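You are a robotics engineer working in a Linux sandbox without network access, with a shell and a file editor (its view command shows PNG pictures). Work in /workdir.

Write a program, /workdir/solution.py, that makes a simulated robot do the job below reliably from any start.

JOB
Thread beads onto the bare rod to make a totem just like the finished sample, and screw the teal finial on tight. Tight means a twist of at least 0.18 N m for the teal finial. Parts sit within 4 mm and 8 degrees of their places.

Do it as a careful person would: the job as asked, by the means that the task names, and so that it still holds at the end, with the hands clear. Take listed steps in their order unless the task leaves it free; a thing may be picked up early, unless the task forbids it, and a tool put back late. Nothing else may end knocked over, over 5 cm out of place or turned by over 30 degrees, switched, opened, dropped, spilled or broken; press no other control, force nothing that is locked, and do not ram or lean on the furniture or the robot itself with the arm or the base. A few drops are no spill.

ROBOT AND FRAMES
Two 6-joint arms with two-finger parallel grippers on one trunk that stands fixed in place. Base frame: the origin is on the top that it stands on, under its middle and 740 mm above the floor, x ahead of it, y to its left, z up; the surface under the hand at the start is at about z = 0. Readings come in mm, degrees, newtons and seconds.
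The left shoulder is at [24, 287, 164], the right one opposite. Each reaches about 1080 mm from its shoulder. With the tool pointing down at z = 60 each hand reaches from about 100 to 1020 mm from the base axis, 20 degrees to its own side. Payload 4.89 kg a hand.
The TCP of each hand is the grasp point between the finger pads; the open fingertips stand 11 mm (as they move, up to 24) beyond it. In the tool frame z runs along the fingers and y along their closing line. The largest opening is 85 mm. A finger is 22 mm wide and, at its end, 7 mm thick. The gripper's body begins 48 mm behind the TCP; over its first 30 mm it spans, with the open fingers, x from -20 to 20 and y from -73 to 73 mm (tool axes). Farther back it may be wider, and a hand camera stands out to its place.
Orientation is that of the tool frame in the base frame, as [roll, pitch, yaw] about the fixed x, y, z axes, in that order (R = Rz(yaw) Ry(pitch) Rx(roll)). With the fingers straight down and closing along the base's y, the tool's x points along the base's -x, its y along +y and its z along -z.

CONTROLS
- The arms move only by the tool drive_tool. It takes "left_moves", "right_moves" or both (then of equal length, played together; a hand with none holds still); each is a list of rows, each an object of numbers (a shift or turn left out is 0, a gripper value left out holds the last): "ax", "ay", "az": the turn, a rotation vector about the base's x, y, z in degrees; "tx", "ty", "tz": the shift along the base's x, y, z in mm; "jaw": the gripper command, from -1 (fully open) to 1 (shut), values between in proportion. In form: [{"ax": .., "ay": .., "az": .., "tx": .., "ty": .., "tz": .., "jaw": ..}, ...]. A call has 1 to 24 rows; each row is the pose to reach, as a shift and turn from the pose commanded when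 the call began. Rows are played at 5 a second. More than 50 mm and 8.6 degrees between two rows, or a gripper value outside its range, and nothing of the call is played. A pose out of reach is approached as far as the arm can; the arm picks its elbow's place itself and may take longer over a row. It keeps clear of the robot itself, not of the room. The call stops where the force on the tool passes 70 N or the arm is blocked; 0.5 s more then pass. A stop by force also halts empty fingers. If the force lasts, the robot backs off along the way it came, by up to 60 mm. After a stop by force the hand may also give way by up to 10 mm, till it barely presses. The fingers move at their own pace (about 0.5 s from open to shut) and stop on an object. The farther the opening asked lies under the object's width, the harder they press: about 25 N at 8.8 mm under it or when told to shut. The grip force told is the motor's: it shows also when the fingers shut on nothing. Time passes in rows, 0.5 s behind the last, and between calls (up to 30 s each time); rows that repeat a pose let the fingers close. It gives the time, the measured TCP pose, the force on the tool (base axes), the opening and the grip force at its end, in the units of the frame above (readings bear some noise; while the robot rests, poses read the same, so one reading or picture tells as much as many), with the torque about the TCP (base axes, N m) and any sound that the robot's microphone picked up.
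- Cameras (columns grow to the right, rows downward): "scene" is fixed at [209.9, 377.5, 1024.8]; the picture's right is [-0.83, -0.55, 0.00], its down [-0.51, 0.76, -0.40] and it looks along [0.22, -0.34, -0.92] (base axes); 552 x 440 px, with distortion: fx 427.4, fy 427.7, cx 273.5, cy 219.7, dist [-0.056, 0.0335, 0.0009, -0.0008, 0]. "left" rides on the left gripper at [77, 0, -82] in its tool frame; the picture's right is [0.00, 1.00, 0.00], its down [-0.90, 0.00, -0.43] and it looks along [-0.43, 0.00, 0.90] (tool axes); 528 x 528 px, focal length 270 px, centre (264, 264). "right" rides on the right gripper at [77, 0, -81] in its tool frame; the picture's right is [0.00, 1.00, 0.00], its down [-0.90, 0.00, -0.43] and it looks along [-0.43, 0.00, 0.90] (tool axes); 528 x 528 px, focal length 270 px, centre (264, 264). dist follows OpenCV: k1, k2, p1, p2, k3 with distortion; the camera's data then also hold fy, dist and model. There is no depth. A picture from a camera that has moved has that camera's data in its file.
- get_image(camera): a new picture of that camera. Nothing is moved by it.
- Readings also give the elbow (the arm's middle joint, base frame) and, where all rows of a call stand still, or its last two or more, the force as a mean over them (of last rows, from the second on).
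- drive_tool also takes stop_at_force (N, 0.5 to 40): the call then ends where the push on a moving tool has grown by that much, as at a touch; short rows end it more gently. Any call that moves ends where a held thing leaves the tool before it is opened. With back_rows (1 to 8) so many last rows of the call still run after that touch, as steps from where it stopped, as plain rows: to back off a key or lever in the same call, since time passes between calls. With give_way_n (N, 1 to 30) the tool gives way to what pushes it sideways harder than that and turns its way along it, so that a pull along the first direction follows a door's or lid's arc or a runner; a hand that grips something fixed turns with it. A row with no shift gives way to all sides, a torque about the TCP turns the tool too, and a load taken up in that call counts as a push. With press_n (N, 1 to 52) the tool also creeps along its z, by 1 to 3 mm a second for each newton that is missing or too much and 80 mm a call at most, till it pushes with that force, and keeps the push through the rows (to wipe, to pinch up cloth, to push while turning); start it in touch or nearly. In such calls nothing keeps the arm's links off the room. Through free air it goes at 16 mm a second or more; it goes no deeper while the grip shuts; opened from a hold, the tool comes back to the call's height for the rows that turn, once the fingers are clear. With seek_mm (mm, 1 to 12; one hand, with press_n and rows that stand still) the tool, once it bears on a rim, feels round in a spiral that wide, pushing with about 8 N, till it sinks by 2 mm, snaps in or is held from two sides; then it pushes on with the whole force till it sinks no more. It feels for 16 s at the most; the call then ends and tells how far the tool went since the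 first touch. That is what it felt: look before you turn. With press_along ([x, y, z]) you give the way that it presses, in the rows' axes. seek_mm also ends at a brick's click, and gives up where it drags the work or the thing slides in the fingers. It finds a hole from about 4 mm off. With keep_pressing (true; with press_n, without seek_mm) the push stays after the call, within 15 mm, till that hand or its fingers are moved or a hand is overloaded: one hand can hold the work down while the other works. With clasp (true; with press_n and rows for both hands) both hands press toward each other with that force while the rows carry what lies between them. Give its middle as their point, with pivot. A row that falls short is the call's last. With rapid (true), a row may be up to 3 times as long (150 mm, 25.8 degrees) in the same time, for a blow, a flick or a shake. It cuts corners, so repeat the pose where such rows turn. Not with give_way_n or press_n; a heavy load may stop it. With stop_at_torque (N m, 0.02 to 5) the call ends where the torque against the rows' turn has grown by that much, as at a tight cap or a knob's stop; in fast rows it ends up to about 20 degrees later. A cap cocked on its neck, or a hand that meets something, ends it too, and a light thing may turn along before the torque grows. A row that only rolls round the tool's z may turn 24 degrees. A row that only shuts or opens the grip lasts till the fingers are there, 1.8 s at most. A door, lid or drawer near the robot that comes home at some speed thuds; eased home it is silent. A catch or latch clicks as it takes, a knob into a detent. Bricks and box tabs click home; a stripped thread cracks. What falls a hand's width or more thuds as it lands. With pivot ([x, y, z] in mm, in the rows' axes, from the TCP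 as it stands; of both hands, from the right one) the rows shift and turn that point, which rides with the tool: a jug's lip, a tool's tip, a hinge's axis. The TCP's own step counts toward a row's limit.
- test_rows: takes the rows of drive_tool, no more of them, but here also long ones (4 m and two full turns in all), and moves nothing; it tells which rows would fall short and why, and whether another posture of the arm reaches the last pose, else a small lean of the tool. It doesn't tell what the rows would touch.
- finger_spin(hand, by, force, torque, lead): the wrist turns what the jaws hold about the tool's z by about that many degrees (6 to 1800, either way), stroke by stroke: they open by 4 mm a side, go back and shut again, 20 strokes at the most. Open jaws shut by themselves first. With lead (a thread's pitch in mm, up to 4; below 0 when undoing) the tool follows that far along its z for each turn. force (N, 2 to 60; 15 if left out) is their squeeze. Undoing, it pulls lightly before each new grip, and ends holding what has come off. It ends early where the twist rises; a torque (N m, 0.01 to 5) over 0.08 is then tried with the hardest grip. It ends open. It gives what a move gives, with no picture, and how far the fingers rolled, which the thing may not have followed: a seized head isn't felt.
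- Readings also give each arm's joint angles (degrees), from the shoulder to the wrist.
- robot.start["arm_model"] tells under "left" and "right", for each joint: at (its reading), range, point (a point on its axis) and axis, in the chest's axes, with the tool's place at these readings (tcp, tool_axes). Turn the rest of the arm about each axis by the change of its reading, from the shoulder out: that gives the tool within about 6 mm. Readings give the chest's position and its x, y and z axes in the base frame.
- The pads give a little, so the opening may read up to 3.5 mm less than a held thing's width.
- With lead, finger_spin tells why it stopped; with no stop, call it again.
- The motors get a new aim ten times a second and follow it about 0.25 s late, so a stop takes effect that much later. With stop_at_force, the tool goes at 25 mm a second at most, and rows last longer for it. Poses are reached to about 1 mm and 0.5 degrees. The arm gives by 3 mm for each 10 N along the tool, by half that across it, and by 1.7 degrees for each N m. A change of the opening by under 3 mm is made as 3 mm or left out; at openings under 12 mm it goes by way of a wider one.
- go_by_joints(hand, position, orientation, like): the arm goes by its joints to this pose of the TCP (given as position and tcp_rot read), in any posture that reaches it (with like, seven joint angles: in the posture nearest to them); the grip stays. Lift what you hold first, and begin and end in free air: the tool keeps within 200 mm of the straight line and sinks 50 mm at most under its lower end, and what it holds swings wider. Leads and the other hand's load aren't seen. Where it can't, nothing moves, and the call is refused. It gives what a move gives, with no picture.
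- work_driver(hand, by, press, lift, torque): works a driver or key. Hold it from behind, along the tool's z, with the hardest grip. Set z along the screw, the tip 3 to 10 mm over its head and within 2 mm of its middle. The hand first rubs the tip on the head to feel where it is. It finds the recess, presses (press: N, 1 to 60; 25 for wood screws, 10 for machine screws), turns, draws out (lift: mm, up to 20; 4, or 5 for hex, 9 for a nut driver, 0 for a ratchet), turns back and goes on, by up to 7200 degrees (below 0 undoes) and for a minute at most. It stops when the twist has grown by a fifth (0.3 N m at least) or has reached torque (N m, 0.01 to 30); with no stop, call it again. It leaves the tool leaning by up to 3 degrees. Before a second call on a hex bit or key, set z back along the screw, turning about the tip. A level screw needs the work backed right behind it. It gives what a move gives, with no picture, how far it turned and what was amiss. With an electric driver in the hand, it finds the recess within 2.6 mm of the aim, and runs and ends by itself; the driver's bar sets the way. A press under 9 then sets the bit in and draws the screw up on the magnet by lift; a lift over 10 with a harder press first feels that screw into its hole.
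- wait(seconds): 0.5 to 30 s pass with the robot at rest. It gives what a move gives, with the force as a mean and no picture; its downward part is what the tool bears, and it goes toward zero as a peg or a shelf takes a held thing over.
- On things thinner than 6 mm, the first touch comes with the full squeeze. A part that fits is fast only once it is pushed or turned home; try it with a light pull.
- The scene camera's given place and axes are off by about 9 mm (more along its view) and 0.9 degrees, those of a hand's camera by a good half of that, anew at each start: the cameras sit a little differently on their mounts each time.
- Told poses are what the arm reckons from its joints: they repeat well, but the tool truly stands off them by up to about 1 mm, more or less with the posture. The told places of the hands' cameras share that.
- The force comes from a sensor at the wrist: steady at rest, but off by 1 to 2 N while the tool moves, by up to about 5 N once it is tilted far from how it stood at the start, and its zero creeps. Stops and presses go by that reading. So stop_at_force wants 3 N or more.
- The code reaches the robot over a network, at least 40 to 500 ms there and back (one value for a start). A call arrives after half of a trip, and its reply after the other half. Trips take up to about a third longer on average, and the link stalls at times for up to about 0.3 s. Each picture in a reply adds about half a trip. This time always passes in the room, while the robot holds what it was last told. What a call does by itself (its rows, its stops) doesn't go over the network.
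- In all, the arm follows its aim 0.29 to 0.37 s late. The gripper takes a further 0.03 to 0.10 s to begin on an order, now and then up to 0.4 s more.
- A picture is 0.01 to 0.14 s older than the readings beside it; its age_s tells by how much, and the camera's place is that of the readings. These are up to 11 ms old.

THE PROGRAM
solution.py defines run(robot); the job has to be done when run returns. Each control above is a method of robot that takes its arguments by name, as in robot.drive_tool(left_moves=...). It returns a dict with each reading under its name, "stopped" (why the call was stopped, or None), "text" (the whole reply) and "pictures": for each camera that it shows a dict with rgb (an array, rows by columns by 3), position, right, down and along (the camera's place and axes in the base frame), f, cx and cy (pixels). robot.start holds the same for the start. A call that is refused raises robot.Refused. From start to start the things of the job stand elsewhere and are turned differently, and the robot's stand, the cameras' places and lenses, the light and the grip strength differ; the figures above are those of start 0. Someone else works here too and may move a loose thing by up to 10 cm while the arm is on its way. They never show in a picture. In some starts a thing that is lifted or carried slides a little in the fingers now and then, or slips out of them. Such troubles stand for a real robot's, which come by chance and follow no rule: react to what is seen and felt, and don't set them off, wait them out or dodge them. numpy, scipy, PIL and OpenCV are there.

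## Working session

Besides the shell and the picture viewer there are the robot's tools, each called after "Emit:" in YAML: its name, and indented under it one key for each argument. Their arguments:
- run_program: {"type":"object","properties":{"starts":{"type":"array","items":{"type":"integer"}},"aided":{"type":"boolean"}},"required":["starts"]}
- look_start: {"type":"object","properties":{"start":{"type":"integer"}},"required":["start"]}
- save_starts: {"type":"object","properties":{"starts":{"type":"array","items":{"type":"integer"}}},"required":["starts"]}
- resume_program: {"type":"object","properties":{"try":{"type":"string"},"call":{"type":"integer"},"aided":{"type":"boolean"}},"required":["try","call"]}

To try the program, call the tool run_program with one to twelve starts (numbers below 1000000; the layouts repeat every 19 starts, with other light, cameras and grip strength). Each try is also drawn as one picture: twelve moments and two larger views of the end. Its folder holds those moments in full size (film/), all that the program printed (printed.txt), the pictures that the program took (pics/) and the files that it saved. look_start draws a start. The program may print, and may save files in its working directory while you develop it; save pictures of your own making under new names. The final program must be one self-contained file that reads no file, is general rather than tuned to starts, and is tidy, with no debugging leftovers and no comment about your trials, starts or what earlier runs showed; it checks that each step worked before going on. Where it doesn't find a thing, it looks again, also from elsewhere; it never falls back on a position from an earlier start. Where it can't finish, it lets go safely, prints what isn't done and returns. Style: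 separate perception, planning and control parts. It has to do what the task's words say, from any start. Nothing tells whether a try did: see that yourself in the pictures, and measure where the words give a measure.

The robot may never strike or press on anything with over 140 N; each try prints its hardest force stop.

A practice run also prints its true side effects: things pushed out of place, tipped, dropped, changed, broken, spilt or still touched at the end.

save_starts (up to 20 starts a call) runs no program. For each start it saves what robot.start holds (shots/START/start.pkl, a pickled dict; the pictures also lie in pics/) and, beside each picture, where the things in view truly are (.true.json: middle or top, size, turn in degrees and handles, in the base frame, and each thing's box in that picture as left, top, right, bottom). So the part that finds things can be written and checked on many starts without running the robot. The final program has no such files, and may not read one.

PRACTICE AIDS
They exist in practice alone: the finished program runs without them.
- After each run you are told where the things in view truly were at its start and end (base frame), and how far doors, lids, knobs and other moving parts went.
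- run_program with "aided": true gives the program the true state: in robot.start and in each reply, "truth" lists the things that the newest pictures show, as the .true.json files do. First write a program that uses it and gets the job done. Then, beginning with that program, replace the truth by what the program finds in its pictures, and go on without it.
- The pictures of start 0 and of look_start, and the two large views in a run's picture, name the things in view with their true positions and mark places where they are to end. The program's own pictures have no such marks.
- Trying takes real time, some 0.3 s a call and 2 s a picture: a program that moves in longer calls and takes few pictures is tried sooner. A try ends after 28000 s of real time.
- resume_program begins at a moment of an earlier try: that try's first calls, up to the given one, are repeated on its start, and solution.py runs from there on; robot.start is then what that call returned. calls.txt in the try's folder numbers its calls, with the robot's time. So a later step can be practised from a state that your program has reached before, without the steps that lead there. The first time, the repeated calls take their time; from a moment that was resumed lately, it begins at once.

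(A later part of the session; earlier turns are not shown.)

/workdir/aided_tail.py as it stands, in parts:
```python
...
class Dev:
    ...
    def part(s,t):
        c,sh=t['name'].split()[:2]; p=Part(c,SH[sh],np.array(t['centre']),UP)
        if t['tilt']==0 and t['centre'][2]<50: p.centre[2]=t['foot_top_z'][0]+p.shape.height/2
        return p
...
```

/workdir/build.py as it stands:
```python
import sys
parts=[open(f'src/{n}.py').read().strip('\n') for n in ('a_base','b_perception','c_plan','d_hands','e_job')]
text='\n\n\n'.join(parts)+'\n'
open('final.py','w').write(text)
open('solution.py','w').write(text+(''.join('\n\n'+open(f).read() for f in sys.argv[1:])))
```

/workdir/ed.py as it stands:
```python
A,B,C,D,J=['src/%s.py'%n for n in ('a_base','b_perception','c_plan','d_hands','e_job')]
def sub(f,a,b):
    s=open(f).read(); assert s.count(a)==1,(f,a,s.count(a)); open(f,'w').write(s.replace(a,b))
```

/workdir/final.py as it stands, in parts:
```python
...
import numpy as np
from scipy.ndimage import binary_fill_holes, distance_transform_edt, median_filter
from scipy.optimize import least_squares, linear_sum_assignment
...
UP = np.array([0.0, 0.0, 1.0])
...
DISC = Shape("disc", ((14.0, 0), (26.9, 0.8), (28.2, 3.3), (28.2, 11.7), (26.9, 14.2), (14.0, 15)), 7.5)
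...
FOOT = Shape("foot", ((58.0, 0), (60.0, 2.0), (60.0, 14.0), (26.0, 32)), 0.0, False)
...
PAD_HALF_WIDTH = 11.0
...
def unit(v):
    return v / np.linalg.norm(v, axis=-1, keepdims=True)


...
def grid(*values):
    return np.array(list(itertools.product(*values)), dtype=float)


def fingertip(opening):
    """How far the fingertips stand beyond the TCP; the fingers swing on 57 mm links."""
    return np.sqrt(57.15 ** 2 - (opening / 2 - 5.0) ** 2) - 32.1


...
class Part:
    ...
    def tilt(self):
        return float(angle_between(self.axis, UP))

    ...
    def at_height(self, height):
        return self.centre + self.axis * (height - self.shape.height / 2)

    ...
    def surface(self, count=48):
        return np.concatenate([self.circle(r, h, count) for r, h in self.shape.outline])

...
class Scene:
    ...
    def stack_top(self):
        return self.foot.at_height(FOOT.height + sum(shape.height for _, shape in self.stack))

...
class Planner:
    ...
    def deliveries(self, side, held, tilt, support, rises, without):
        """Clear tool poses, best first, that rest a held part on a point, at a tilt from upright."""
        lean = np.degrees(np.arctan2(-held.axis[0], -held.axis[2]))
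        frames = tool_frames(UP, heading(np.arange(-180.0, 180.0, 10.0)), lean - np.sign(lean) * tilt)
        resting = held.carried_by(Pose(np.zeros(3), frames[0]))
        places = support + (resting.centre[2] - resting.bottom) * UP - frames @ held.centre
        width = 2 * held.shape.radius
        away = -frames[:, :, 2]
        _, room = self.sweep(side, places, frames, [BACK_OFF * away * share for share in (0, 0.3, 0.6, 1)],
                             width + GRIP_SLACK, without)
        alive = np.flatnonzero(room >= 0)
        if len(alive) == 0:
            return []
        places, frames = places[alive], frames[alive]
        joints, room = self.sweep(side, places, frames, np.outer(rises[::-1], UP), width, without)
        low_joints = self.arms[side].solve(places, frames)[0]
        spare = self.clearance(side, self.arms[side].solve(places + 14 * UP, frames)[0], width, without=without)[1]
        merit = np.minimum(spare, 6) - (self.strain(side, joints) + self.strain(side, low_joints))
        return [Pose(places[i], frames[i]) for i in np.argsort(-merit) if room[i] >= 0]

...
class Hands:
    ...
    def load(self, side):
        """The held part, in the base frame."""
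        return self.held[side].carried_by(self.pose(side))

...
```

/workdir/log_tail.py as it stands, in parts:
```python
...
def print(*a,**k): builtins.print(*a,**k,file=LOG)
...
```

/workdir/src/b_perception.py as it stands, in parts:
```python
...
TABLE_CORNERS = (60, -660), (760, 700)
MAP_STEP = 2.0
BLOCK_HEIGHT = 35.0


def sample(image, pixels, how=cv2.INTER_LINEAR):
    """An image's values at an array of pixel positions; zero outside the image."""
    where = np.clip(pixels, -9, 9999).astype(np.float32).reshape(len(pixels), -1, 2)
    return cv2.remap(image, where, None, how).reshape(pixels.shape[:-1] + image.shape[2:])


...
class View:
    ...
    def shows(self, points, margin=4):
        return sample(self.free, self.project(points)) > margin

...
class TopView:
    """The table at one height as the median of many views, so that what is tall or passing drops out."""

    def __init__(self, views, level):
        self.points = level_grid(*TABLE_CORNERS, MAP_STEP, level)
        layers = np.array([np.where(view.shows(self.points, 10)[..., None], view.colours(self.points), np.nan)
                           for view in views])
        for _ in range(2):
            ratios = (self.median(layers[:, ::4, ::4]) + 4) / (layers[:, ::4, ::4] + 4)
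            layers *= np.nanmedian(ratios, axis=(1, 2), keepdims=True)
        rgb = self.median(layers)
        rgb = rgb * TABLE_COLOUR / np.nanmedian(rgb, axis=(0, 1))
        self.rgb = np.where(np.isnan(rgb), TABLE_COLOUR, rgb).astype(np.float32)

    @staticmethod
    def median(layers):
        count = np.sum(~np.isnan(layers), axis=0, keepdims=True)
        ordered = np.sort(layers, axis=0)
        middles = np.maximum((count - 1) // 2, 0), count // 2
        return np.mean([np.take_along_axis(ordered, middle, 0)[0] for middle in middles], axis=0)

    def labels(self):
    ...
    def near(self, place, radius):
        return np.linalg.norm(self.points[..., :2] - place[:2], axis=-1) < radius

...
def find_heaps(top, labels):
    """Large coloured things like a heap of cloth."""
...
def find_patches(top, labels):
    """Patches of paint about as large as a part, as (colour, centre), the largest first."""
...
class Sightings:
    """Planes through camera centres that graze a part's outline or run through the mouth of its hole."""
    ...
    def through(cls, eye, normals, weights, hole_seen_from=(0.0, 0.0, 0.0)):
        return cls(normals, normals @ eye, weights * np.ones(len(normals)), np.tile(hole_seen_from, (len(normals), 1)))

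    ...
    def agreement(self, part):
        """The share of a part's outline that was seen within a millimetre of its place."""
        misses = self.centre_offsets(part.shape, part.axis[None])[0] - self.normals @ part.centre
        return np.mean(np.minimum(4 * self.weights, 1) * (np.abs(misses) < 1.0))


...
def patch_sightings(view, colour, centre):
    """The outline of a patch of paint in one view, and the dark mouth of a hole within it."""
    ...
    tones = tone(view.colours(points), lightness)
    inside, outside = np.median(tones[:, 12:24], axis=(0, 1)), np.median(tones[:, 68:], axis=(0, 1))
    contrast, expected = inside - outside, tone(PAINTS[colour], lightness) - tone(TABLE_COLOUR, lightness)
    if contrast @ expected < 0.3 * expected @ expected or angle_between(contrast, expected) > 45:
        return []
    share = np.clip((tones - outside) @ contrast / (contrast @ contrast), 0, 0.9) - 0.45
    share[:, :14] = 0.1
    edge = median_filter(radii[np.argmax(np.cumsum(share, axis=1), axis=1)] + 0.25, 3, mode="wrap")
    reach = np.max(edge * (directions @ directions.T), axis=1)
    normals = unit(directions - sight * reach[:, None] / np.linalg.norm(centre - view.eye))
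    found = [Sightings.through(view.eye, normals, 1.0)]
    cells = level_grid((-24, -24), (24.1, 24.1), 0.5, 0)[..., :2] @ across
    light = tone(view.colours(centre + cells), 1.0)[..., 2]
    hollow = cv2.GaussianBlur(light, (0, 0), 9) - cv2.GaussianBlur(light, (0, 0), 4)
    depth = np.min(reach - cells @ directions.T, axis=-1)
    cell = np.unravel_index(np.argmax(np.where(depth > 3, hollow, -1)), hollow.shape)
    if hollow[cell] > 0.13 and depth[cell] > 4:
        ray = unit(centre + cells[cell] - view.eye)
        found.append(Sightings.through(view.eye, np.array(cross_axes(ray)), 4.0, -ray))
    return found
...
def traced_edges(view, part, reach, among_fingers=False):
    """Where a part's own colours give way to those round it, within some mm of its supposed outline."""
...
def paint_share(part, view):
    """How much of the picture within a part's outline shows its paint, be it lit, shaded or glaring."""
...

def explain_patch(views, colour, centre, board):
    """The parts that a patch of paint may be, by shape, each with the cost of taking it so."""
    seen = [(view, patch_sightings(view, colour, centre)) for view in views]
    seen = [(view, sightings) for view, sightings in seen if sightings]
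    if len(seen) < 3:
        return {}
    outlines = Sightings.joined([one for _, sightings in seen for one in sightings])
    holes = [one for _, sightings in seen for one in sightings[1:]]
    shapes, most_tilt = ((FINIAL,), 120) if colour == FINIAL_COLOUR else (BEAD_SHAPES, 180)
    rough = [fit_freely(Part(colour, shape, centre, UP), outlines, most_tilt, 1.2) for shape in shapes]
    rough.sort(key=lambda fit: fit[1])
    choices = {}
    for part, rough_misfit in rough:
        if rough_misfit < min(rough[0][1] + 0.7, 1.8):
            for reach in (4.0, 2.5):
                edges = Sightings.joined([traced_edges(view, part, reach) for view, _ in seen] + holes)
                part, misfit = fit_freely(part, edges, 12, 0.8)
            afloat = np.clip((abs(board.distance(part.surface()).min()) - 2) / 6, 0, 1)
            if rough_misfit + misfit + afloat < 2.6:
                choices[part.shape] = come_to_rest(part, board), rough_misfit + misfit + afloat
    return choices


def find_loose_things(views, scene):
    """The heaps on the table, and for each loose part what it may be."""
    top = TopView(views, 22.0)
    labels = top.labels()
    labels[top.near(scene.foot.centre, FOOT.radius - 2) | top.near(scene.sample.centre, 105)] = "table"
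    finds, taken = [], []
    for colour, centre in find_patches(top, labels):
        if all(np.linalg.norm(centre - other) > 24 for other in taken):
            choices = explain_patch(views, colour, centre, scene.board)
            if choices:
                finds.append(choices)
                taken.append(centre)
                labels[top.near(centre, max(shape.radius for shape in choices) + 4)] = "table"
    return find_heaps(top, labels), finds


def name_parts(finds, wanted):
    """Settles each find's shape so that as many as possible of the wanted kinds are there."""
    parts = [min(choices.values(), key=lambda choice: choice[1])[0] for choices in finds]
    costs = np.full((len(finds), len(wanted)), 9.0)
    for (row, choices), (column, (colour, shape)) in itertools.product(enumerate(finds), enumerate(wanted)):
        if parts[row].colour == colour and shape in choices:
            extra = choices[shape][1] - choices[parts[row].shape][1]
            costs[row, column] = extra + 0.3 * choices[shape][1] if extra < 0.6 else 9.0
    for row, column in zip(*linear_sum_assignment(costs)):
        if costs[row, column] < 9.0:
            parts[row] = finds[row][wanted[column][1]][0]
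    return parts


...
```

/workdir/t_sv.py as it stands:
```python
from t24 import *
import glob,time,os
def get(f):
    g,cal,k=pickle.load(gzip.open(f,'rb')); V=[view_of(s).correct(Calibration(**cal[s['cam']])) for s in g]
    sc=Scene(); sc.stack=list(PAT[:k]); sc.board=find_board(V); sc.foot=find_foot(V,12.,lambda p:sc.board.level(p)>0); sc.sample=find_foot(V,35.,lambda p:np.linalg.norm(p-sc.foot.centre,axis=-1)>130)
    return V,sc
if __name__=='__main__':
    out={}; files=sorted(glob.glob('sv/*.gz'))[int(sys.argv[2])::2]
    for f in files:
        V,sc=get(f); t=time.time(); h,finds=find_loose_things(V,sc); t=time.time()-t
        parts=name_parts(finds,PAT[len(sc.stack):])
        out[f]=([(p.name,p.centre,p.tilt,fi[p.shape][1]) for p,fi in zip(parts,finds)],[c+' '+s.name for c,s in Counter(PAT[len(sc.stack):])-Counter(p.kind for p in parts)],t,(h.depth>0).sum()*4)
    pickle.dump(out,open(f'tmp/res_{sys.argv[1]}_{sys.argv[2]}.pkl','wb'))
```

```bash
cd /workdir && cat > e1.py <<'EOF'
from ed import *
sub(B,'''    """The table at one height as the median of many views, so that what is tall or passing drops out."""

    def __init__(self, views, level):''','''    """The table at one height as a quantile of many views, so that what is tall or passing drops out."""

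    def __init__(self, views, level, rank=0.5):''')
sub(B,'''            ratios = (self.median(layers[:, ::4, ::4]) + 4) / (layers[:, ::4, ::4] + 4)''','''            ratios = (self.quantile(layers[:, ::4, ::4], 0.5) + 4) / (layers[:, ::4, ::4] + 4)''')
sub(B,'''        rgb = self.median(layers)
''','''        rgb = self.quantile(layers, rank)
''')
sub(B,'''    def median(layers):
        count = np.sum(~np.isnan(layers), axis=0, keepdims=True)
        ordered = np.sort(layers, axis=0)
        middles = np.maximum((count - 1) // 2, 0), count // 2
        return np.mean([np.take_along_axis(ordered, middle, 0)[0] for middle in middles], axis=0)
''','''    def quantile(layers, rank):
        place = rank * np.maximum(np.sum(~np.isnan(layers), axis=0, keepdims=True) - 1, 0)
        nearest = np.concatenate([np.floor(place), np.ceil(place)]).astype(int)
        return np.take_along_axis(np.sort(layers, axis=0), nearest, 0).mean(axis=0)
''')
sub(B,'''    reach = np.max(edge * (directions @ directions.T), axis=1)
    normals = unit(directions - sight * reach[:, None] / np.linalg.norm(centre - view.eye))
    found = [Sightings.through(view.eye, normals, 1.0)]
''','''    bounded = maximum_filter1d(edge, 3, mode="wrap") < radii[-4]
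    if bounded.mean() < 0.5:
        return []
    reach = np.max(edge * bounded * (directions @ directions.T), axis=1)
    normals = unit(directions - sight * reach[:, None] / np.linalg.norm(centre - view.eye))
    found = [Sightings.through(view.eye, normals, bounded)]
''')
sub(A,'distance_transform_edt, median_filter','distance_transform_edt, maximum_filter1d, median_filter')
sub(B,'''    top = TopView(views, 22.0)
    labels = top.labels()
    labels[top.near(scene.foot.centre, FOOT.radius - 2) | top.near(scene.sample.centre, 105)] = "table"
    finds, taken = [], []
    for colour, centre in find_patches(top, labels):
        if all(np.linalg.norm(centre - other) > 24 for other in taken):
            choices = explain_patch(views, colour, centre, scene.board)
''','''    top, labels = paint_map(views, scene, 0.5)
    finds, taken = [], []
    for colour, centre in find_patches(top, labels) + find_patches(*paint_map(views, scene, GLARE_FREE_RANK)):
        if all(np.linalg.norm(centre - other) > 24 for other in taken):
            open_views = [view for view in views if not is_behind_stack(centre, view, scene)]
            choices = explain_patch(open_views, colour, centre, scene.board)
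''')
sub(B,'''def find_loose_things(views, scene):''','''def is_behind_stack(point, view, scene):
    sight = np.linspace(point, view.eye, 60)
    within = (sight[:, 2] > scene.foot.at_height(FOOT.height)[2]) & (sight[:, 2] < scene.stack_top[2])
    return np.any(within & (np.linalg.norm((sight - scene.foot.centre)[:, :2], axis=1) < DISC.radius))


def paint_map(views, scene, rank):
    """A top view and the colour names of its cells, with the totems left out."""
    top = TopView(views, 22.0, rank)
    labels = top.labels()
    labels[top.near(scene.foot.centre, FOOT.radius - 2) | top.near(scene.sample.centre, 105)] = "table"
    labels[(labels == "cloth") & (find_heaps(top, labels).depth < 0)] = "red"
    return top, labels


def find_loose_things(views, scene):''')
sub(B,'''MAP_STEP = 2.0
''','''MAP_STEP = 2.0
GLARE_FREE_RANK = 0.2
''')
EOF
python e1.py && python build.py log_tail.py && cat > t_cmp.py <<'EOF'
import pickle,sys,numpy as np
def L(n): return {**pickle.load(open(f'tmp/res_{n}_0.pkl','rb')),**pickle.load(open(f'tmp/res_{n}_1.pkl','rb'))}
a,b=L(sys.argv[1]),L(sys.argv[2])
for f in sorted(b):
    if f not in a: a[f]=b[f]
    same=lambda p,q:p[0]==q[0] and np.linalg.norm(p[1]-q[1])<1.5 and abs(p[2]-q[2])<6
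    fmt=lambda p:(p[0],p[1].round().tolist(),round(p[2]),round(float(p[3]),2))
    lost=[fmt(p) for p in a[f][0] if not any(same(p,q) for q in b[f][0])]; new=[fmt(q) for q in b[f][0] if not any(same(p,q) for p in a[f][0])]
    high=[fmt(q) for q in b[f][0] if q[3]>1.8]
    if lost or new or b[f][1] or high or abs(a[f][3]-b[f][3])>1500: print(f[3:-7],'lost',lost,'new',new,'missing',b[f][1],'high',high,a[f][3],b[f][3])
print('time',np.mean([v[2] for v in a.values()]),np.mean([v[2] for v in b.values()]),'cost',np.mean([p[3] for v in a.values() for p in v[0]]),np.mean([p[3] for v in b.values() for p in v[0]]))
EOF
export OMP_NUM_THREADS=1 OPENBLAS_NUM_THREADS=1; (python t_sv.py new 0 & python t_sv.py new 1; wait); python t_cmp.py old new
```

```text
026_start42_163 lost [] new [('white cone', [180.0, 344.0, 17.0], 146, 2.37)] missing [] high [('white cone', [180.0, 344.0, 17.0], 146, 2.37)] 28260 28260
026_start42_33 lost [] new [('black disc', [132.0, -403.0, 28.0], 76, 1.9)] missing [] high [('black disc', [132.0, -403.0, 28.0], 76, 1.9)] 29272 29272
026_start42_403 lost [] new [] missing ['teal finial'] high [] 28860 28860
026_start54_130 lost [] new [('black disc', [106.0, -463.0, 28.0], 90, 1.36), ('black disc', [130.0, -417.0, 28.0], 90, 2.14)] missing [] high [('black disc', [130.0, -417.0, 28.0], 90, 2.14)] 37548 37548
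026_start54_33 lost [] new [('black drum', [96.0, -467.0, 16.0], 90, 1.96)] missing [] high [('black drum', [96.0, -467.0, 16.0], 90, 1.96)] 36976 36976
026_start54_415 lost [] new [('black cone', [93.0, -472.0, 26.0], 86, 1.73)] missing ['teal finial'] high [] 37088 37088
027_start100_120 lost [] new [('black disc', [104.0, -463.0, 28.0], 90, 1.5)] missing [] high [] 29140 29140
027_start100_33 lost [] new [('red drum', [272.0, -41.0, 24.0], 0, 0.97)] missing [] high [] 27568 27568
027_start100_78 lost [] new [('red drum', [272.0, -41.0, 24.0], 0, 1.08), ('black disc', [111.0, -461.0, 41.0], 90, 2.28)] missing [] high [('teal finial', [367.0, -190.0, 36.0], 0, 1.85), ('black disc', [111.0, -461.0, 41.0], 90, 2.28)] 28276 28276
027_start101_122 lost [] new [('black cone', [103.0, -460.0, 24.0], 96, 1.76), ('black ring', [381.0, -36.0, 32.0], 90, 2.13)] missing [] high [('black ring', [381.0, -36.0, 32.0], 90, 2.13)] 29848 29848
027_start101_33 lost [] new [('black cone', [103.0, -462.0, 27.0], 66, 1.92)] missing [] high [('black cone', [103.0, -462.0, 27.0], 66, 1.92)] 29800 29800
027_start102_33 lost [] new [] missing [] high [('red drum', [184.0, 227.0, 12.0], 0, 1.97)] 36672 36672
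027_start103_182 lost [] new [('black disc', [126.0, 395.0, 28.0], 90, 1.89), ('black disc', [109.0, 379.0, 28.0], 77, 1.84), ('red ball', [284.0, 581.0, 21.0], 63, 2.09), ('white cone', [592.0, 344.0, 24.0], 99, 2.34)] missing [] high [('black disc', [126.0, 395.0, 28.0], 90, 1.89), ('black disc', [109.0, 379.0, 28.0], 77, 1.84), ('red ball', [284.0, 581.0, 21.0], 63, 2.09), ('white cone', [592.0, 344.0, 24.0], 99, 2.34)] 37408 34996
027_start103_33 lost [] new [('black ball', [90.0, 380.0, 21.0], 62, 2.34), ('black cone', [105.0, -460.0, 28.0], 63, 2.54)] missing [] high [('black ball', [90.0, 380.0, 21.0], 62, 2.34), ('black cone', [105.0, -460.0, 28.0], 63, 2.54)] 36768 36768
027_start104_33 lost [] new [('white disc', [640.0, 347.0, 28.0], 75, 2.48), ('black cone', [108.0, 383.0, 23.0], 110, 2.04)] missing [] high [('white disc', [640.0, 347.0, 28.0], 75, 2.48), ('black cone', [108.0, 383.0, 23.0], 110, 2.04)] 38712 38712
027_start105_143 lost [] new [('black disc', [105.0, -461.0, 28.0], 90, 1.17)] missing [] high [] 30384 30384
027_start105_33 lost [] new [('black disc', [131.0, 401.0, 28.0], 69, 2.07), ('black disc', [103.0, -462.0, 28.0], 76, 1.67)] missing [] high [('black disc', [131.0, 401.0, 28.0], 69, 2.07)] 29832 29832
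027_start106_160 lost [] new [('black cone', [101.0, -459.0, 24.0], 102, 1.88)] missing [] high [('black cone', [101.0, -459.0, 24.0], 102, 1.88)] 28004 28004
027_start106_33 lost [] new [('black cone', [125.0, -417.0, 25.0], 93, 1.88), ('black disc', [107.0, -462.0, 28.0], 90, 1.75)] missing [] high [('black cone', [125.0, -417.0, 25.0], 93, 1.88)] 28912 28912
027_start107_201 lost [('red disc', [290.0, 640.0, 24.0], 47, 2.37)] new [('red ring', [288.0, 625.0, 18.0], 50, 2.43), ('white cone', [599.0, 402.0, 0.0], 159, 2.49), ('black cone', [103.0, -462.0, 27.0], 72, 2.45), ('black cone', [658.0, -565.0, 12.0], 103, 2.05)] missing [] high [('red ring', [288.0, 625.0, 18.0], 50, 2.43), ('white cone', [599.0, 402.0, 0.0], 159, 2.49), ('black cone', [103.0, -462.0, 27.0], 72, 2.45), ('black cone', [658.0, -565.0, 12.0], 103, 2.05)] 36820 37564
027_start107_33 lost [] new [('black ring', [664.0, -563.0, 20.0], 61, 2.02), ('black disc', [132.0, 386.0, 28.0], 68, 2.18), ('black disc', [115.0, -457.0, 37.0], 90, 2.42)] missing [] high [('black ring', [664.0, -563.0, 20.0], 61, 2.02), ('black disc', [132.0, 386.0, 28.0], 68, 2.18), ('black disc', [115.0, -457.0, 37.0], 90, 2.42)] 37396 36988
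027_start107_524 lost [] new [('white disc', [596.0, 396.0, 15.0], 32, 2.48), ('black ball', [663.0, -555.0, 21.0], 65, 1.57)] missing ['teal finial'] high [('white disc', [596.0, 396.0, 15.0], 32, 2.48)] 38048 37528
027_start108_298 lost [] new [('red ring', [386.0, -4.0, 19.0], 0, 0.78), ('black disc', [107.0, -461.0, 28.0], 75, 1.95), ('black disc', [133.0, -419.0, 28.0], 78, 1.81), ('black cone', [80.0, -492.0, 18.0], 131, 2.21)] missing [] high [('black disc', [107.0, -461.0, 28.0], 75, 1.95), ('black disc', [133.0, -419.0, 28.0], 78, 1.81), ('black cone', [80.0, -492.0, 18.0], 131, 2.21)] 37112 37112
027_start108_33 lost [] new [('black cone', [102.0, -462.0, 27.0], 65, 1.93)] missing [] high [('black cone', [102.0, -462.0, 27.0], 65, 1.93)] 36364 36364
027_start108_331 lost [] new [('red ring', [386.0, -4.0, 19.0], 0, 1.45), ('black cone', [103.0, -462.0, 27.0], 65, 1.81)] missing [] high [('black cone', [103.0, -462.0, 27.0], 65, 1.81)] 36528 36528
027_start108_364 lost [] new [('red ring', [386.0, -5.0, 19.0], 0, 0.99), ('black disc', [121.0, 380.0, 28.0], 90, 1.45), ('black cone', [103.0, -462.0, 26.0], 61, 1.45), ('black cone', [121.0, -375.0, 16.0], 152, 1.67)] missing [] high [] 36756 36756
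027_start108_397 lost [] new [('red ring', [386.0, -4.0, 19.0], 0, 0.86), ('black disc', [131.0, -424.0, 28.0], 90, 1.62), ('black disc', [107.0, -461.0, 28.0], 90, 2.01)] missing [] high [('black disc', [107.0, -461.0, 28.0], 90, 2.01)] 37320 37320
027_start108_430 lost [] new [('red ring', [386.0, -4.0, 19.0], 0, 1.58), ('black cone', [103.0, -461.0, 26.0], 63, 1.89)] missing [] high [('black cone', [103.0, -461.0, 26.0], 63, 1.89)] 36816 36816
027_start108_76 lost [] new [('black cone', [104.0, -461.0, 27.0], 64, 2.31), ('white disc', [564.0, 300.0, 18.0], 51, 2.4)] missing [] high [('black cone', [104.0, -461.0, 27.0], 64, 2.31), ('white disc', [564.0, 300.0, 18.0], 51, 2.4)] 36452 36452
027_start109_122 lost [] new [('black disc', [125.0, -429.0, 24.0], 90, 2.22)] missing [] high [('black disc', [125.0, -429.0, 24.0], 90, 2.22)] 29420 29420
027_start110_33 lost [] new [('white cone', [766.0, 62.0, 22.0], 36, 0.72), ('white ball', [758.0, 47.0, 30.0], 54, 1.83), ('black cone', [93.0, -467.0, 25.0], 92, 1.04)] missing [] high [('white ball', [758.0, 47.0, 30.0], 54, 1.83)] 35208 35208
027_start111_144 lost [] new [('black cone', [101.0, -461.0, 24.0], 99, 1.77)] missing [] high [] 38180 38180
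027_start111_33 lost [] new [('black disc', [129.0, -404.0, 27.0], 90, 2.47)] missing [] high [('black disc', [129.0, -404.0, 27.0], 90, 2.47)] 37412 37412
time 3.5616482734680175 5.596437031030655 cost 0.8918295307007235 1.000339092058476
```

```bash
cd /workdir && cat > t_feat.py <<'EOF'
import t16
from t_sv import *
REC=[]
_ex=t16.explain_patch
def ex(views,colour,centre,board):
    ch=_ex(views,colour,centre,board)
    if ch:
        p,cost=min(ch.values(),key=lambda c:c[1])
        seen=[(v,patch_sightings(v,colour,centre)) for v in views]; seen=[(v,s) for v,s in seen if s]
        showing=[v for v in views if v.shows(p.surface(8)).all()]
        ag=[traced_edges(v,p,2.5).agreement(p) for v in showing] or [0]
        REC.append(dict(f=CUR,name=p.name,c=p.centre,tilt=p.tilt,cost=cost,seen=len(seen),showing=len(showing),bounded=np.mean([s[0].weights.mean() for v,s in seen]),holes=sum(len(s)-1 for v,s in seen),ag=np.mean(ag),paint=np.mean([paint_share(p,v) for v in showing] or [0])))
    return ch
t16.explain_patch=ex
for CUR in sorted(glob.glob('sv/*.gz'))[int(sys.argv[1])::2]:
    V,sc=get(CUR); find_loose_things(V,sc)
pickle.dump(REC,open(f'tmp/feat{sys.argv[1]}.pkl','wb'))
EOF
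export OMP_NUM_THREADS=1 OPENBLAS_NUM_THREADS=1; (python t_feat.py 0 & python t_feat.py 1; wait); cat > t_feat2.py <<'EOF'
import pickle,numpy as np
R=pickle.load(open('tmp/feat0.pkl','rb'))+pickle.load(open('tmp/feat1.pkl','rb'))
old={**pickle.load(open('tmp/res_old_0.pkl','rb')),**pickle.load(open('tmp/res_old_1.pkl','rb'))}
for r in R: r['true']=(any(np.linalg.norm(p[1]-r['c'])<6 for p in old[r['f']][0]) and r['c'][1]<600) or r['name'] in('red ring','red drum') and abs(r['c'][1])<100
K=('cost','seen','showing','bounded','holes','ag','paint')
for t in (True,False):
    X=np.array([[r[k] for k in K] for r in R if r['true']==t]); print(t,len(X)); print(np.percentile(X,[0,1,5,50,95,99,100],axis=0).round(2))
for r in R:
    if (r['true'] and (r['ag']<0.5 or r['bounded']<0.9 or r['seen']<5)) or (not r['true'] and r['ag']>0.3): print(r['true'],r['f'][7:-7],r['name'],r['c'].round(),round(r['tilt']),[round(float(r[k]),2) for k in K])
EOF
python t_feat2.py
```

```text
True 439
[[ 0.33  5.    5.    0.78  0.    0.28  0.34]
 [ 0.43  6.    6.    0.84  0.    0.47  0.47]
 [ 0.48  7.    7.    0.98  2.    0.57  0.65]
 [ 0.85  9.   10.    1.    9.    0.78  0.89]
 [ 1.45 12.   12.    1.   12.    0.92  1.  ]
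 [ 1.63 13.   13.62  1.   13.    0.95  1.  ]
 [ 1.97 14.   14.    1.   14.    1.    1.  ]]
False 53
[[0.72 3.   3.   0.5  0.   0.01 0.49]
 [0.89 3.   3.   0.5  0.   0.01 0.53]
 [1.28 3.   3.6  0.51 0.   0.02 0.65]
 [1.95 3.   5.   0.63 1.   0.07 0.96]
 [2.48 5.4  7.4  0.83 4.   0.21 1.  ]
 [2.52 6.96 8.48 0.86 4.   0.24 1.  ]
 [2.54 8.   9.   0.87 4.   0.27 1.  ]]
True start42_131 yellow disc [339. 204.  20.] 0 [1.45, 10.0, 9.0, 0.8, 2.0, 0.74, 0.68]
True start42_131 yellow disc [339. 204.  20.] 0 [1.73, 8.0, 9.0, 0.78, 1.0, 0.76, 0.68]
True start42_209 yellow disc [339. 204.  20.] 0 [1.61, 9.0, 9.0, 0.84, 3.0, 0.74, 0.66]
True start102_111 red drum [185. 227.  15.] 90 [1.53, 9.0, 9.0, 1.0, 1.0, 0.39, 0.92]
True start105_33 white disc [517.  21.  20.] 0 [1.28, 13.0, 13.0, 1.0, 13.0, 0.46, 1.0]
True start108_298 red ring [386.  -4.  19.] 0 [0.78, 8.0, 12.0, 0.85, 8.0, 0.56, 0.44]
True start108_331 red ring [386.  -4.  19.] 0 [1.45, 7.0, 10.0, 0.89, 7.0, 0.6, 0.35]
True start108_397 red ring [386.  -4.  19.] 0 [0.86, 8.0, 12.0, 0.85, 8.0, 0.54, 0.46]
True start42_33 yellow disc [338. 204.  20.] 0 [1.64, 9.0, 9.0, 0.81, 2.0, 0.66, 0.66]
True start42_33 yellow disc [339. 204.  20.] 0 [1.38, 8.0, 9.0, 0.88, 6.0, 0.74, 0.66]
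True start42_33 yellow disc [339. 204.  20.] 0 [1.8, 7.0, 9.0, 0.84, 3.0, 0.74, 0.65]
True start102_33 red drum [184. 227.  12.] 0 [1.97, 9.0, 9.0, 1.0, 2.0, 0.28, 0.9]
True start108_364 red ring [386.  -5.  19.] 0 [0.99, 5.0, 8.0, 0.85, 5.0, 0.6, 0.46]
True start108_430 red ring [386.  -4.  19.] 0 [1.58, 7.0, 10.0, 0.89, 7.0, 0.57, 0.36]
True start109_122 green drum [464. -88.  24.] 0 [1.13, 11.0, 11.0, 1.0, 11.0, 0.45, 0.81]
True start109_33 white ring [512. -18.  19.] 0 [1.59, 13.0, 13.0, 1.0, 13.0, 0.49, 1.0]
True start109_33 green drum [464. -88.  24.] 0 [1.44, 12.0, 12.0, 1.0, 12.0, 0.44, 0.77]
```

```bash
cd /workdir && cat > e2.py <<'EOF'
from ed import *
sub(B,'''            if rough_misfit + misfit + afloat < 2.6:''','''            if rough_misfit + misfit + afloat < 2.6 and edges.agreement(part) > 0.27:''')
sub(B,'''            if choices:
                finds.append(choices)
                taken.append(centre)
                labels[top.near(centre, max(shape.radius for shape in choices) + 4)] = "table"
''','''            if choices and all(np.linalg.norm(likeliest(choices).centre - other) > 12 for other in taken):
                finds.append(choices)
                taken.append(likeliest(choices).centre)
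                labels[top.near(taken[-1], max(shape.radius for shape in choices) + 4)] = "table"
''')
sub(B,'''def is_behind_stack(''','''def likeliest(choices):
    return min(choices.values(), key=lambda choice: choice[1])[0]


def is_behind_stack(''')
sub(B,'''    parts = [min(choices.values(), key=lambda choice: choice[1])[0] for choices in finds]''','''    parts = [likeliest(choices) for choices in finds]''')
sub(B,'''        if all(np.linalg.norm(centre - other) > 24 for other in taken):''','''        if all(np.linalg.norm((centre - other)[:2]) > 24 for other in taken):''')
EOF
python e2.py && python build.py log_tail.py
export OMP_NUM_THREADS=1 OPENBLAS_NUM_THREADS=1; (python t_sv.py new 0 & python t_sv.py new 1; wait); python t_cmp.py old new
```

```text
026_start42_33 lost [] new [('black disc', [132.0, -403.0, 28.0], 76, 1.9)] missing [] high [('black disc', [132.0, -403.0, 28.0], 76, 1.9)] 29272 29272
026_start42_403 lost [] new [] missing ['teal finial'] high [] 28860 28860
026_start54_130 lost [] new [('black disc', [130.0, -417.0, 28.0], 90, 2.14)] missing [] high [('black disc', [130.0, -417.0, 28.0], 90, 2.14)] 37548 37548
026_start54_415 lost [] new [] missing ['teal finial'] high [] 37088 37088
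027_start100_33 lost [] new [('red drum', [272.0, -41.0, 24.0], 0, 0.97)] missing [] high [] 27568 27568
027_start100_78 lost [] new [('red drum', [272.0, -41.0, 24.0], 0, 1.08)] missing [] high [('teal finial', [367.0, -190.0, 36.0], 0, 1.85)] 28276 28276
027_start102_33 lost [] new [] missing [] high [('red drum', [184.0, 227.0, 12.0], 0, 1.97)] 36672 36672
027_start103_182 lost [] new [('black disc', [126.0, 395.0, 28.0], 90, 1.89)] missing [] high [('black disc', [126.0, 395.0, 28.0], 90, 1.89)] 37408 37408
027_start107_201 lost [('red disc', [290.0, 640.0, 24.0], 47, 2.37)] new [] missing [] high [] 36820 39928
027_start107_33 lost [] new [('black disc', [132.0, 386.0, 28.0], 68, 2.18)] missing [] high [('black disc', [132.0, 386.0, 28.0], 68, 2.18)] 37396 37396
027_start107_524 lost [] new [] missing ['teal finial'] high [] 38048 38048
027_start108_298 lost [] new [('red ring', [386.0, -4.0, 19.0], 0, 0.78), ('black disc', [133.0, -419.0, 28.0], 78, 1.81)] missing [] high [('black disc', [133.0, -419.0, 28.0], 78, 1.81)] 37112 37112
027_start108_331 lost [] new [('red ring', [386.0, -4.0, 19.0], 0, 1.45)] missing [] high [] 36528 36528
027_start108_364 lost [] new [('red ring', [386.0, -5.0, 19.0], 0, 0.99), ('black disc', [121.0, 380.0, 28.0], 90, 1.45)] missing [] high [] 36756 36756
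027_start108_397 lost [] new [('red ring', [386.0, -4.0, 19.0], 0, 0.86), ('black disc', [131.0, -424.0, 28.0], 90, 1.62)] missing [] high [] 37320 37320
027_start108_430 lost [] new [('red ring', [386.0, -4.0, 19.0], 0, 1.58)] missing [] high [] 36816 36816
027_start109_122 lost [] new [('black disc', [125.0, -429.0, 24.0], 90, 2.22)] missing [] high [('black disc', [125.0, -429.0, 24.0], 90, 2.22)] 29420 29420
027_start110_33 lost [] new [('white ring', [754.0, 67.0, 20.0], 48, 1.73)] missing [] high [] 35208 35208
time 3.5616482734680175 5.544302916526794 cost 0.8918295307007235 0.9001208437821562
```

```bash
cd /workdir && cat > e3.py <<'EOF'
from ed import *
sub(B,'''< 2.6 and edges.agreement(part) > 0.27:''','''< 2.6 and is_outlined(part, views):''')
sub(B,'''def explain_patch(''','''def is_outlined(part, views):
    """Whether enough of a supposed part's outline shows in the views that cover it."""
    shares = [traced_edges(view, part, 2.5).agreement(part) for view in views if view.shows(part.surface(8)).all()]
    return sum(shares) > max(0.25 * len(shares), 1.4)


def explain_patch(''')
sub(C,'''        places = support + (resting.centre[2] - resting.bottom) * UP - frames @ held.centre
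        width = 2 * held.shape.radius
''','''        width = 2 * held.shape.radius
        tips = grid((-PAD_HALF_WIDTH, PAD_HALF_WIDTH), (0,), (fingertip(width),)) @ frames[0, 2]
        places = support + (resting.centre[2] - min(resting.bottom, tips.min() - 1.2)) * UP - frames @ held.centre
''')
sub(C,'''        """Clear tool poses, best first, that rest a held part on a point, at a tilt from upright."""''','''        """Clear tool poses, best first, that set a held part down on a point as far as the fingers allow, at a tilt."""''')
EOF
python e3.py && python build.py log_tail.py; python t25.py | grep -v '^ *\[[ \[0-9.-]*\]*$' | tail -8
export OMP_NUM_THREADS=1 OPENBLAS_NUM_THREADS=1; (python t_sv.py new 0 & python t_sv.py new 1; wait); python t_cmp.py old new | cut -c1-200; tail -22 runs/027_start104/log.txt | cut -c1-330; grep -A3 'fell short' runs/027_start107/log.txt | cut -c1-420;  grep -H 'took a' runs/027*/log.txt | cut -c15-18,27-400
```

```text
[198.5, 226.1, 87.0] [-179.2, -42.1, 175.5] [ 12.4  -4.8 135.2  88.7  83.9   5.9]
clearance at start (array([51.19]), array([55.17]))
24
 [ 10.65  -2.35  67.46  23.29  85.07   4.59]] [32.63 55.35 55.17 55.3  55.17 55.3  55.17 55.3  55.17 55.3  55.17 55.3 ]
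---110
[7, 0, 19.1] 21 10
[8.3, 0, 17.0] 21 10
[9.7, 0, 15.1] 21 10
026_start42_33 lost [] new [('black disc', [132.0, -403.0, 28.0], 76, 1.9)] missing [] high [('black disc', [132.0, -403.0, 28.0], 76, 1.9)] 29272 29272
026_start42_403 lost [] new [] missing ['teal finial'] high [] 28860 28860
026_start54_130 lost [] new [('black disc', [130.0, -417.0, 28.0], 90, 2.14)] missing [] high [('black disc', [130.0, -417.0, 28.0], 90, 2.14)] 37548 37548
026_start54_415 lost [] new [] missing ['teal finial'] high [] 37088 37088
027_start100_33 lost [] new [('red drum', [272.0, -41.0, 24.0], 0, 0.97)] missing [] high [] 27568 27568
027_start100_78 lost [] new [('red drum', [272.0, -41.0, 24.0], 0, 1.08)] missing [] high [('teal finial', [367.0, -190.0, 36.0], 0, 1.85)] 28276 28276
027_start102_33 lost [] new [] missing [] high [('red drum', [184.0, 227.0, 12.0], 0, 1.97)] 36672 36672
027_start103_182 lost [] new [('black disc', [126.0, 395.0, 28.0], 90, 1.89)] missing [] high [('black disc', [126.0, 395.0, 28.0], 90, 1.89)] 37408 37408
027_start107_201 lost [('red disc', [290.0, 640.0, 24.0], 47, 2.37)] new [] missing [] high [] 36820 39928
027_start107_33 lost [] new [('black disc', [132.0, 386.0, 28.0], 68, 2.18)] missing [] high [('black disc', [132.0, 386.0, 28.0], 68, 2.18)] 37396 37396
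027_start107_524 lost [] new [] missing ['teal finial'] high [] 38048 38048
027_start108_298 lost [] new [('red ring', [386.0, -4.0, 19.0], 0, 0.78), ('black disc', [133.0, -419.0, 28.0], 78, 1.81)] missing [] high [('black disc', [133.0, -419.0, 28.0], 78, 1.81)] 37112 37112
027_start108_331 lost [] new [('red ring', [386.0, -4.0, 19.0], 0, 1.45)] missing [] high [] 36528 36528
027_start108_364 lost [] new [('red ring', [386.0, -5.0, 19.0], 0, 0.99), ('black disc', [121.0, 380.0, 28.0], 90, 1.45)] missing [] high [] 36756 36756
027_start108_397 lost [] new [('red ring', [386.0, -4.0, 19.0], 0, 0.86), ('black disc', [131.0, -424.0, 28.0], 90, 1.62)] missing [] high [] 37320 37320
027_start108_430 lost [] new [('red ring', [386.0, -4.0, 19.0], 0, 1.58)] missing [] high [] 36816 36816
027_start109_122 lost [] new [('black disc', [125.0, -429.0, 24.0], 90, 2.22)] missing [] high [('black disc', [125.0, -429.0, 24.0], 90, 2.22)] 29420 29420
027_start110_33 lost [] new [('white ring', [752.0, 67.0, 21.0], 49, 2.05)] missing [] high [('white ring', [752.0, 67.0, 21.0], 49, 2.05)] 35208 35208
027_start111_33 lost [] new [('black disc', [129.0, -404.0, 27.0], 90, 2.47)] missing [] high [('black disc', [129.0, -404.0, 27.0], 90, 2.47)] 37412 37412
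time 3.5616482734680175 6.893955552577973 cost 0.8918295307007235 0.9043705837903314
    in hand: diff [-3.2, 0.0, 3.0] 7 deg agree 0.53 
    lower -> -0.5 F [1.0, 0.5, 0.2]
      [286 finger_spin] {'hand': 'right', 'by': 720, 'force': 20, 'torque': 0.216, 'lead': 1.25} None [] [375.2, 75.9, 316.1]
      [287 finger_spin] {'hand': 'right', 'by': 720, 'force': 20, 'torque': 0.216, 'lead': 1.25} None [] [375.7, 75.9, 313.4]
      [288 finger_spin] {'hand': 'right', 'by': 720, 'force': 20, 'torque': 0.216, 'lead': 1.25} None [] [374.6, 75.8, 310.1]
      [289 finger_spin] {'hand': 'right', 'by': 720, 'force': 20, 'torque': 0.216, 'lead': 1.25} the twist at the wrist rose to the torque asked for [] [374.3, 76.2, 310.4]
0.00 -0.01 0.10 0.11 0.15 0.14 0.13 0.13 0.11 0.11 0.12 0.10 0.12 0.16 0.16 0.15 0.17 0.16 0.15 0.17 0.19 0.18 0.20 0.19 0.12 0.16 0.03 0.03 0.11 0.27 0.16 0.33 The finial took a twist of 0.29 N m.
    look from [518.7, 256.5, 114.4] at [373.9, 77.3, 87.0]
    look from [518.9, 256.6, 199.8] at [373.9, 77.3, 172.0]
    look from [519.0, 256.4, 289.4] at [373.9, 77.3, 262.0]
    read [(0, 0), (0, 1), (-2, 2), (-3, 2), (-5, 1)]
    look from [515.4, -94.1, 110.5] at [373.9, 77.3, 87.0]
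    look from [515.4, -94.2, 195.8] at [373.9, 77.3, 172.0]
    look from [515.8, -94.4, 285.6] at [373.9, 77.3, 262.0]
    read [(0, 0), (-2, 1), (-3, 2), (-6, 1), (-6, 2)]
    look from [369.7, 377.9, 122.3] at [373.9, 77.3, 87.0]
    look from [369.8, 308.2, 199.2] at [373.9, 77.3, 172.0]
    look from [370.0, 308.0, 289.5] at [373.9, 77.3, 262.0]
    read [(1, 1), (0, 0), (-3, 2), (-3, 2), (-6, 1)]
Stopped: the totem does not look like the sample.
Not done: the totem was not confirmed to match the sample.
calls 446 time 1068.3
0.00 -0.01 -0.01 0.08 0.08 0.10 0.10 0.16 0.12 0.10 0.12 0.19 0.14 0.14 0.14 0.16 0.14 0.17 0.15 0.15 0.14 0.12 0.08 0.05 0.08 0.15 -0.01 -0.02 0.22 0.06 0.08 0.19 0.23 0.32 0.25 0.19 0.14 0.06 0.13 0.29 -0.02 -0.01 Trouble: the right hand fell short: it did not reach the pose.
[524 t=1047] survey 2 foot [322.8, 122.2] None []
    lower -> 0.0 F [0.1, -0.5, 1.4]
      [532 finger_spin] {'hand': 'left', 'by': 720, 'force': 20, 'torque': 0.216, 'lead': 1.25} the twist at the wrist rose to the torque asked for [] [321.6, 122.0, 312.8]
100/0.04 0.04 0.09 0.11 0.12 0.10 0.12 0.12 0.12 0.15 0.14 0.15 0.17 0.17 0.18 0.18 0.17 0.17 0.15 0.10 0.15 0.13 0.16 0.21 0.19 0.20 0.03 0.03 0.19 0.27 0.31 The finial took a twist of 0.28 N m.
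101/-0.03 -0.03 0.10 0.11 0.10 0.11 0.11 0.11 0.11 0.11 0.13 0.13 0.12 0.13 0.14 0.15 0.14 0.18 0.14 0.09 0.12 0.08 0.15 0.16 0.16 0.16 -0.02 -0.02 0.49 The finial took a twist of 0.51 N m.
103/0.01 0.01 0.08 0.12 0.13 0.17 0.19 0.17 0.12 0.08 0.11 0.10 0.11 0.15 0.18 0.15 0.17 0.17 0.15 0.18 0.15 0.14 0.14 0.10 0.07 0.15 0.01 0.01 0.28 The finial took a twist of 0.27 N m.
104/0.00 -0.01 0.10 0.11 0.15 0.14 0.13 0.13 0.11 0.11 0.12 0.10 0.12 0.16 0.16 0.15 0.17 0.16 0.15 0.17 0.19 0.18 0.20 0.19 0.12 0.16 0.03 0.03 0.11 0.27 0.16 0.33 The finial took a twist of 0.29 N m.
105/-0.01 -0.00 0.10 0.11 0.10 0.11 0.15 0.14 0.14 0.15 0.14 0.14 0.16 0.15 0.15 0.18 0.18 0.19 0.19 0.55 The finial took a twist of 0.56 N m.
106/0.02 0.02 0.11 0.11 0.13 0.12 0.13 0.12 0.13 0.13 0.13 0.14 0.13 0.20 0.15 0.15 0.15 0.20 0.19 0.18 0.16 0.18 0.18 0.16 0.18 0.13 0.01 0.01 0.23 0.12 0.13 0.13 0.24 0.30 The finial took a twist of 0.29 N m.
107/0.02 0.02 0.12 0.21 0.01 0.15 0.29 0.31 0.27 0.21 0.19 0.13 0.11 0.26 0.32 0.20 0.22 0.12 0.14 0.09 0.19 0.30 0.28 0.25 0.18 0.16 0.03 0.02 0.19 0.01 0.17 0.33 0.34 0.27 0.20 0.18 0.16 0.14 0.30 0.33 0.02 0.02 0.22 The finial took a twist of 0.32 N m.
109/-0.01 -0.01 0.08 0.07 0.09 0.08 0.01 0.09 0.10 0.08 0.10 0.11 0.10 0.12 0.12 0.13 0.14 0.13 0.16 0.16 0.16 0.21 0.18 0.35 0.28 0.18 0.00 0.00 0.36 The finial took a twist of 0.36 N m.
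111/0.01 0.01 0.14 0.10 0.11 0.10 0.15 0.14 0.11 0.16 0.18 0.17 0.16 0.17 0.19 0.20 0.19 0.41 The finial took a twist of 0.40 N m.
```

```bash
cd /workdir && ls runs/027_start104/film runs/027_start104/pics | tail -30; cat t22.py t21.py fin_tail7.py
```

```text
300_right.json
300_right.png
302_right.json
302_right.png
310_right.json
310_right.png
317_right.json
317_right.png
319_right.json
319_right.png
326_right.json
326_right.png
478_left.json
478_left.png
480_left.json
480_left.png
482_left.json
482_left.png
485_right.json
485_right.png
487_right.json
487_right.png
489_right.json
489_right.png
493_left.json
493_left.png
495_left.json
495_left.png
497_left.json
497_left.png
import pickle,sys,gzip,numpy as np
for run in sys.argv[1:]:
    tr=pickle.load(open(f'runs/{run}/trace.pkl','rb'))
    sp=[i for i,t in enumerate(tr) if t[1]=='finger_spin']; last=sp[-1]
    side=tr[last][2]['hand']; print('\n'+run,side,'call',tr[last][0],[tr[i][3]['fingers rolled'] for i in sp],tr[last][3][side+'_position'],tr[last][3][side+'_tcp_rot'])
    try:
        S=pickle.load(gzip.open(f'runs/{run}/shots.pkl.gz','rb'))
        b=[s for s in S if s['n']<tr[sp[0]][0]][-1]['T']; e=S[-1]['T']
        rel=lambda T:T['teal finial']['yaw']-T['totem foot']['yaw']
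        print('past 6 turns',(rel(b)-rel(e))%360,'finial',e['teal finial']['centre'])
    except Exception as ex: print(ex)
    line=''
    for n,name,kw,r,tag in tr[last+1:]:
        if tag[0]=='check_totem': break
        if name=='drive_tool':
            if r[side+'_grasp_force']<5: line+=' o'; continue
            line+=' %.0f'%(100*r[side+'_wrist_torque'][2])+('^%.0f'%r[side+'_ft_force'][2] if abs(r[side+'_ft_force'][2])>2.5 else '')+('>%.0f'%np.hypot(*r[side+'_ft_force'][:2]) if np.hypot(*r[side+'_ft_force'][:2])>3 else '')
    print(line, 'grip',[t[3][side+'_grasp_force'] for t in tr[last+1:] if t[3][side+'_grasp_force']>5][::40])
import pickle,sys,numpy as np
def show(run,lo,hi,text=False):
    tr=pickle.load(open(f'runs/{run}/trace.pkl','rb'))
    for n,name,kw,r,tag in tr:
        if lo<=n<=hi:
            s='left' if kw.get('hand')=='left' or 'left_moves' in kw else 'right' if kw.get('hand') or 'right_moves' in kw else None
            if s: side=s
            if name=='wait' and not text: continue
            print(n,name,r[side+'_position'],r[side+'_tcp_rot'],'F',r[side+'_ft_force'],'T',r[side+'_wrist_torque'],r[side+'_finger_gap'],r[side+'_grasp_force'])
            if name=='finger_spin': print('   ',[l for l in r['text'].split('\n') if not l.startswith(('left_','right_','chest','time'))])
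if __name__=='__main__':
    show(sys.argv[1],int(sys.argv[2]),int(sys.argv[3]))
def run(robot):
    job=Job.__new__(Job); job.robot=robot; H=job.hands=Hands(robot); job.scene=Scene()
    h=min(SIDES,key=lambda s:H.pose(s).place[2]); H.opening[h]=45
    import pickle
    job.planner=Planner(START,job.scene,H.joints)
    job.scene.foot=standing('brown',FOOT,H.pose(h).place,12+239.0)
    _t=Hands.twist
    def twist(s,side):
        r=_t(s,side); print('%.2f/%.0fN/%.0f'%(r,s.grip(side),s.pose(side).place[2]),end=' '); return r
    Hands.twist=twist
    print('->',job.tighten(h)); job.release(h,FINIAL)
START={'arm_model': {'left': {'at': [15.13, 11.08, 0.0, 84.06, 95.1, 89.99, 15.13], 'range': [[-170.0, 170.0], [-95.0, 112.0], [0.0, 0.0], [2.0, 164.0], [-66.0, 273.0], [-170.0, 170.0], [-175.0, 175.0]], 'point': [[60.0, 420.0, 0.0], [24.0, 286.8, 0.0], [24.0, 286.8, 0.0], [137.0, 391.9, 417.1], [513.9, 290.0, 382.0], [480.8, 167.4, 382.0], [577.2, 141.4, 282.0]], 'axis': [[0.0, 0.0, -1.0], [0.261, 0.9653, 0.0], [0.0, 0.0, 0.0], [0.261, 0.9653, 0.0], [-0.261, -0.9653, 0.0], [0.9653, -0.261, -0.0006], [0.0006, -0.0001, 1.0]], 'slides': [False, False, False, False, False, False, False], 'tcp': [577.2, 141.4, 139.9], 'tool_axes': [[-1.0, -0.0001, 0.0006], [-0.0001, 1.0, 0.0001], [-0.0006, 0.0001, -1.0]]}, 'right': {'at': [4.52, -5.13, 0.0, 95.95, 90.85, 90.01, 4.52], 'range': [[-170.0, 170.0], [-95.0, 112.0], [0.0, 0.0], [2.0, 164.0], [-66.0, 273.0], [-170.0, 170.0], [-175.0, 175.0]], 'point': [[60.0, -420.0, 0.0], [49.1, -282.4, 0.0], [49.1, -282.4, 0.0], [21.6, -416.0, 423.3], [412.3, -385.1, 417.7], [402.3, -258.5, 417.7], [502.0, -250.7, 317.8]], 'axis': [[0.0, 0.0, 1.0], [-0.0787, 0.9969, 0.0], [0.0, 0.0, 0.0], [-0.0787, 0.9969, 0.0], [0.0787, -0.9969, 0.0], [-0.9969, -0.0787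, -0.0005], [0.0005, -0.0001, -1.0]], 'slides': [False, False, False, False, False, False, False], 'tcp': [502.1, -250.7, 175.7], 'tool_axes': [[-1.0, 0.0001, -0.0005], [0.0001, 1.0, -0.0001], [0.0005, -0.0001, -1.0]]}}, 'chest position': [0.1, -0.0, 163.9]}
```

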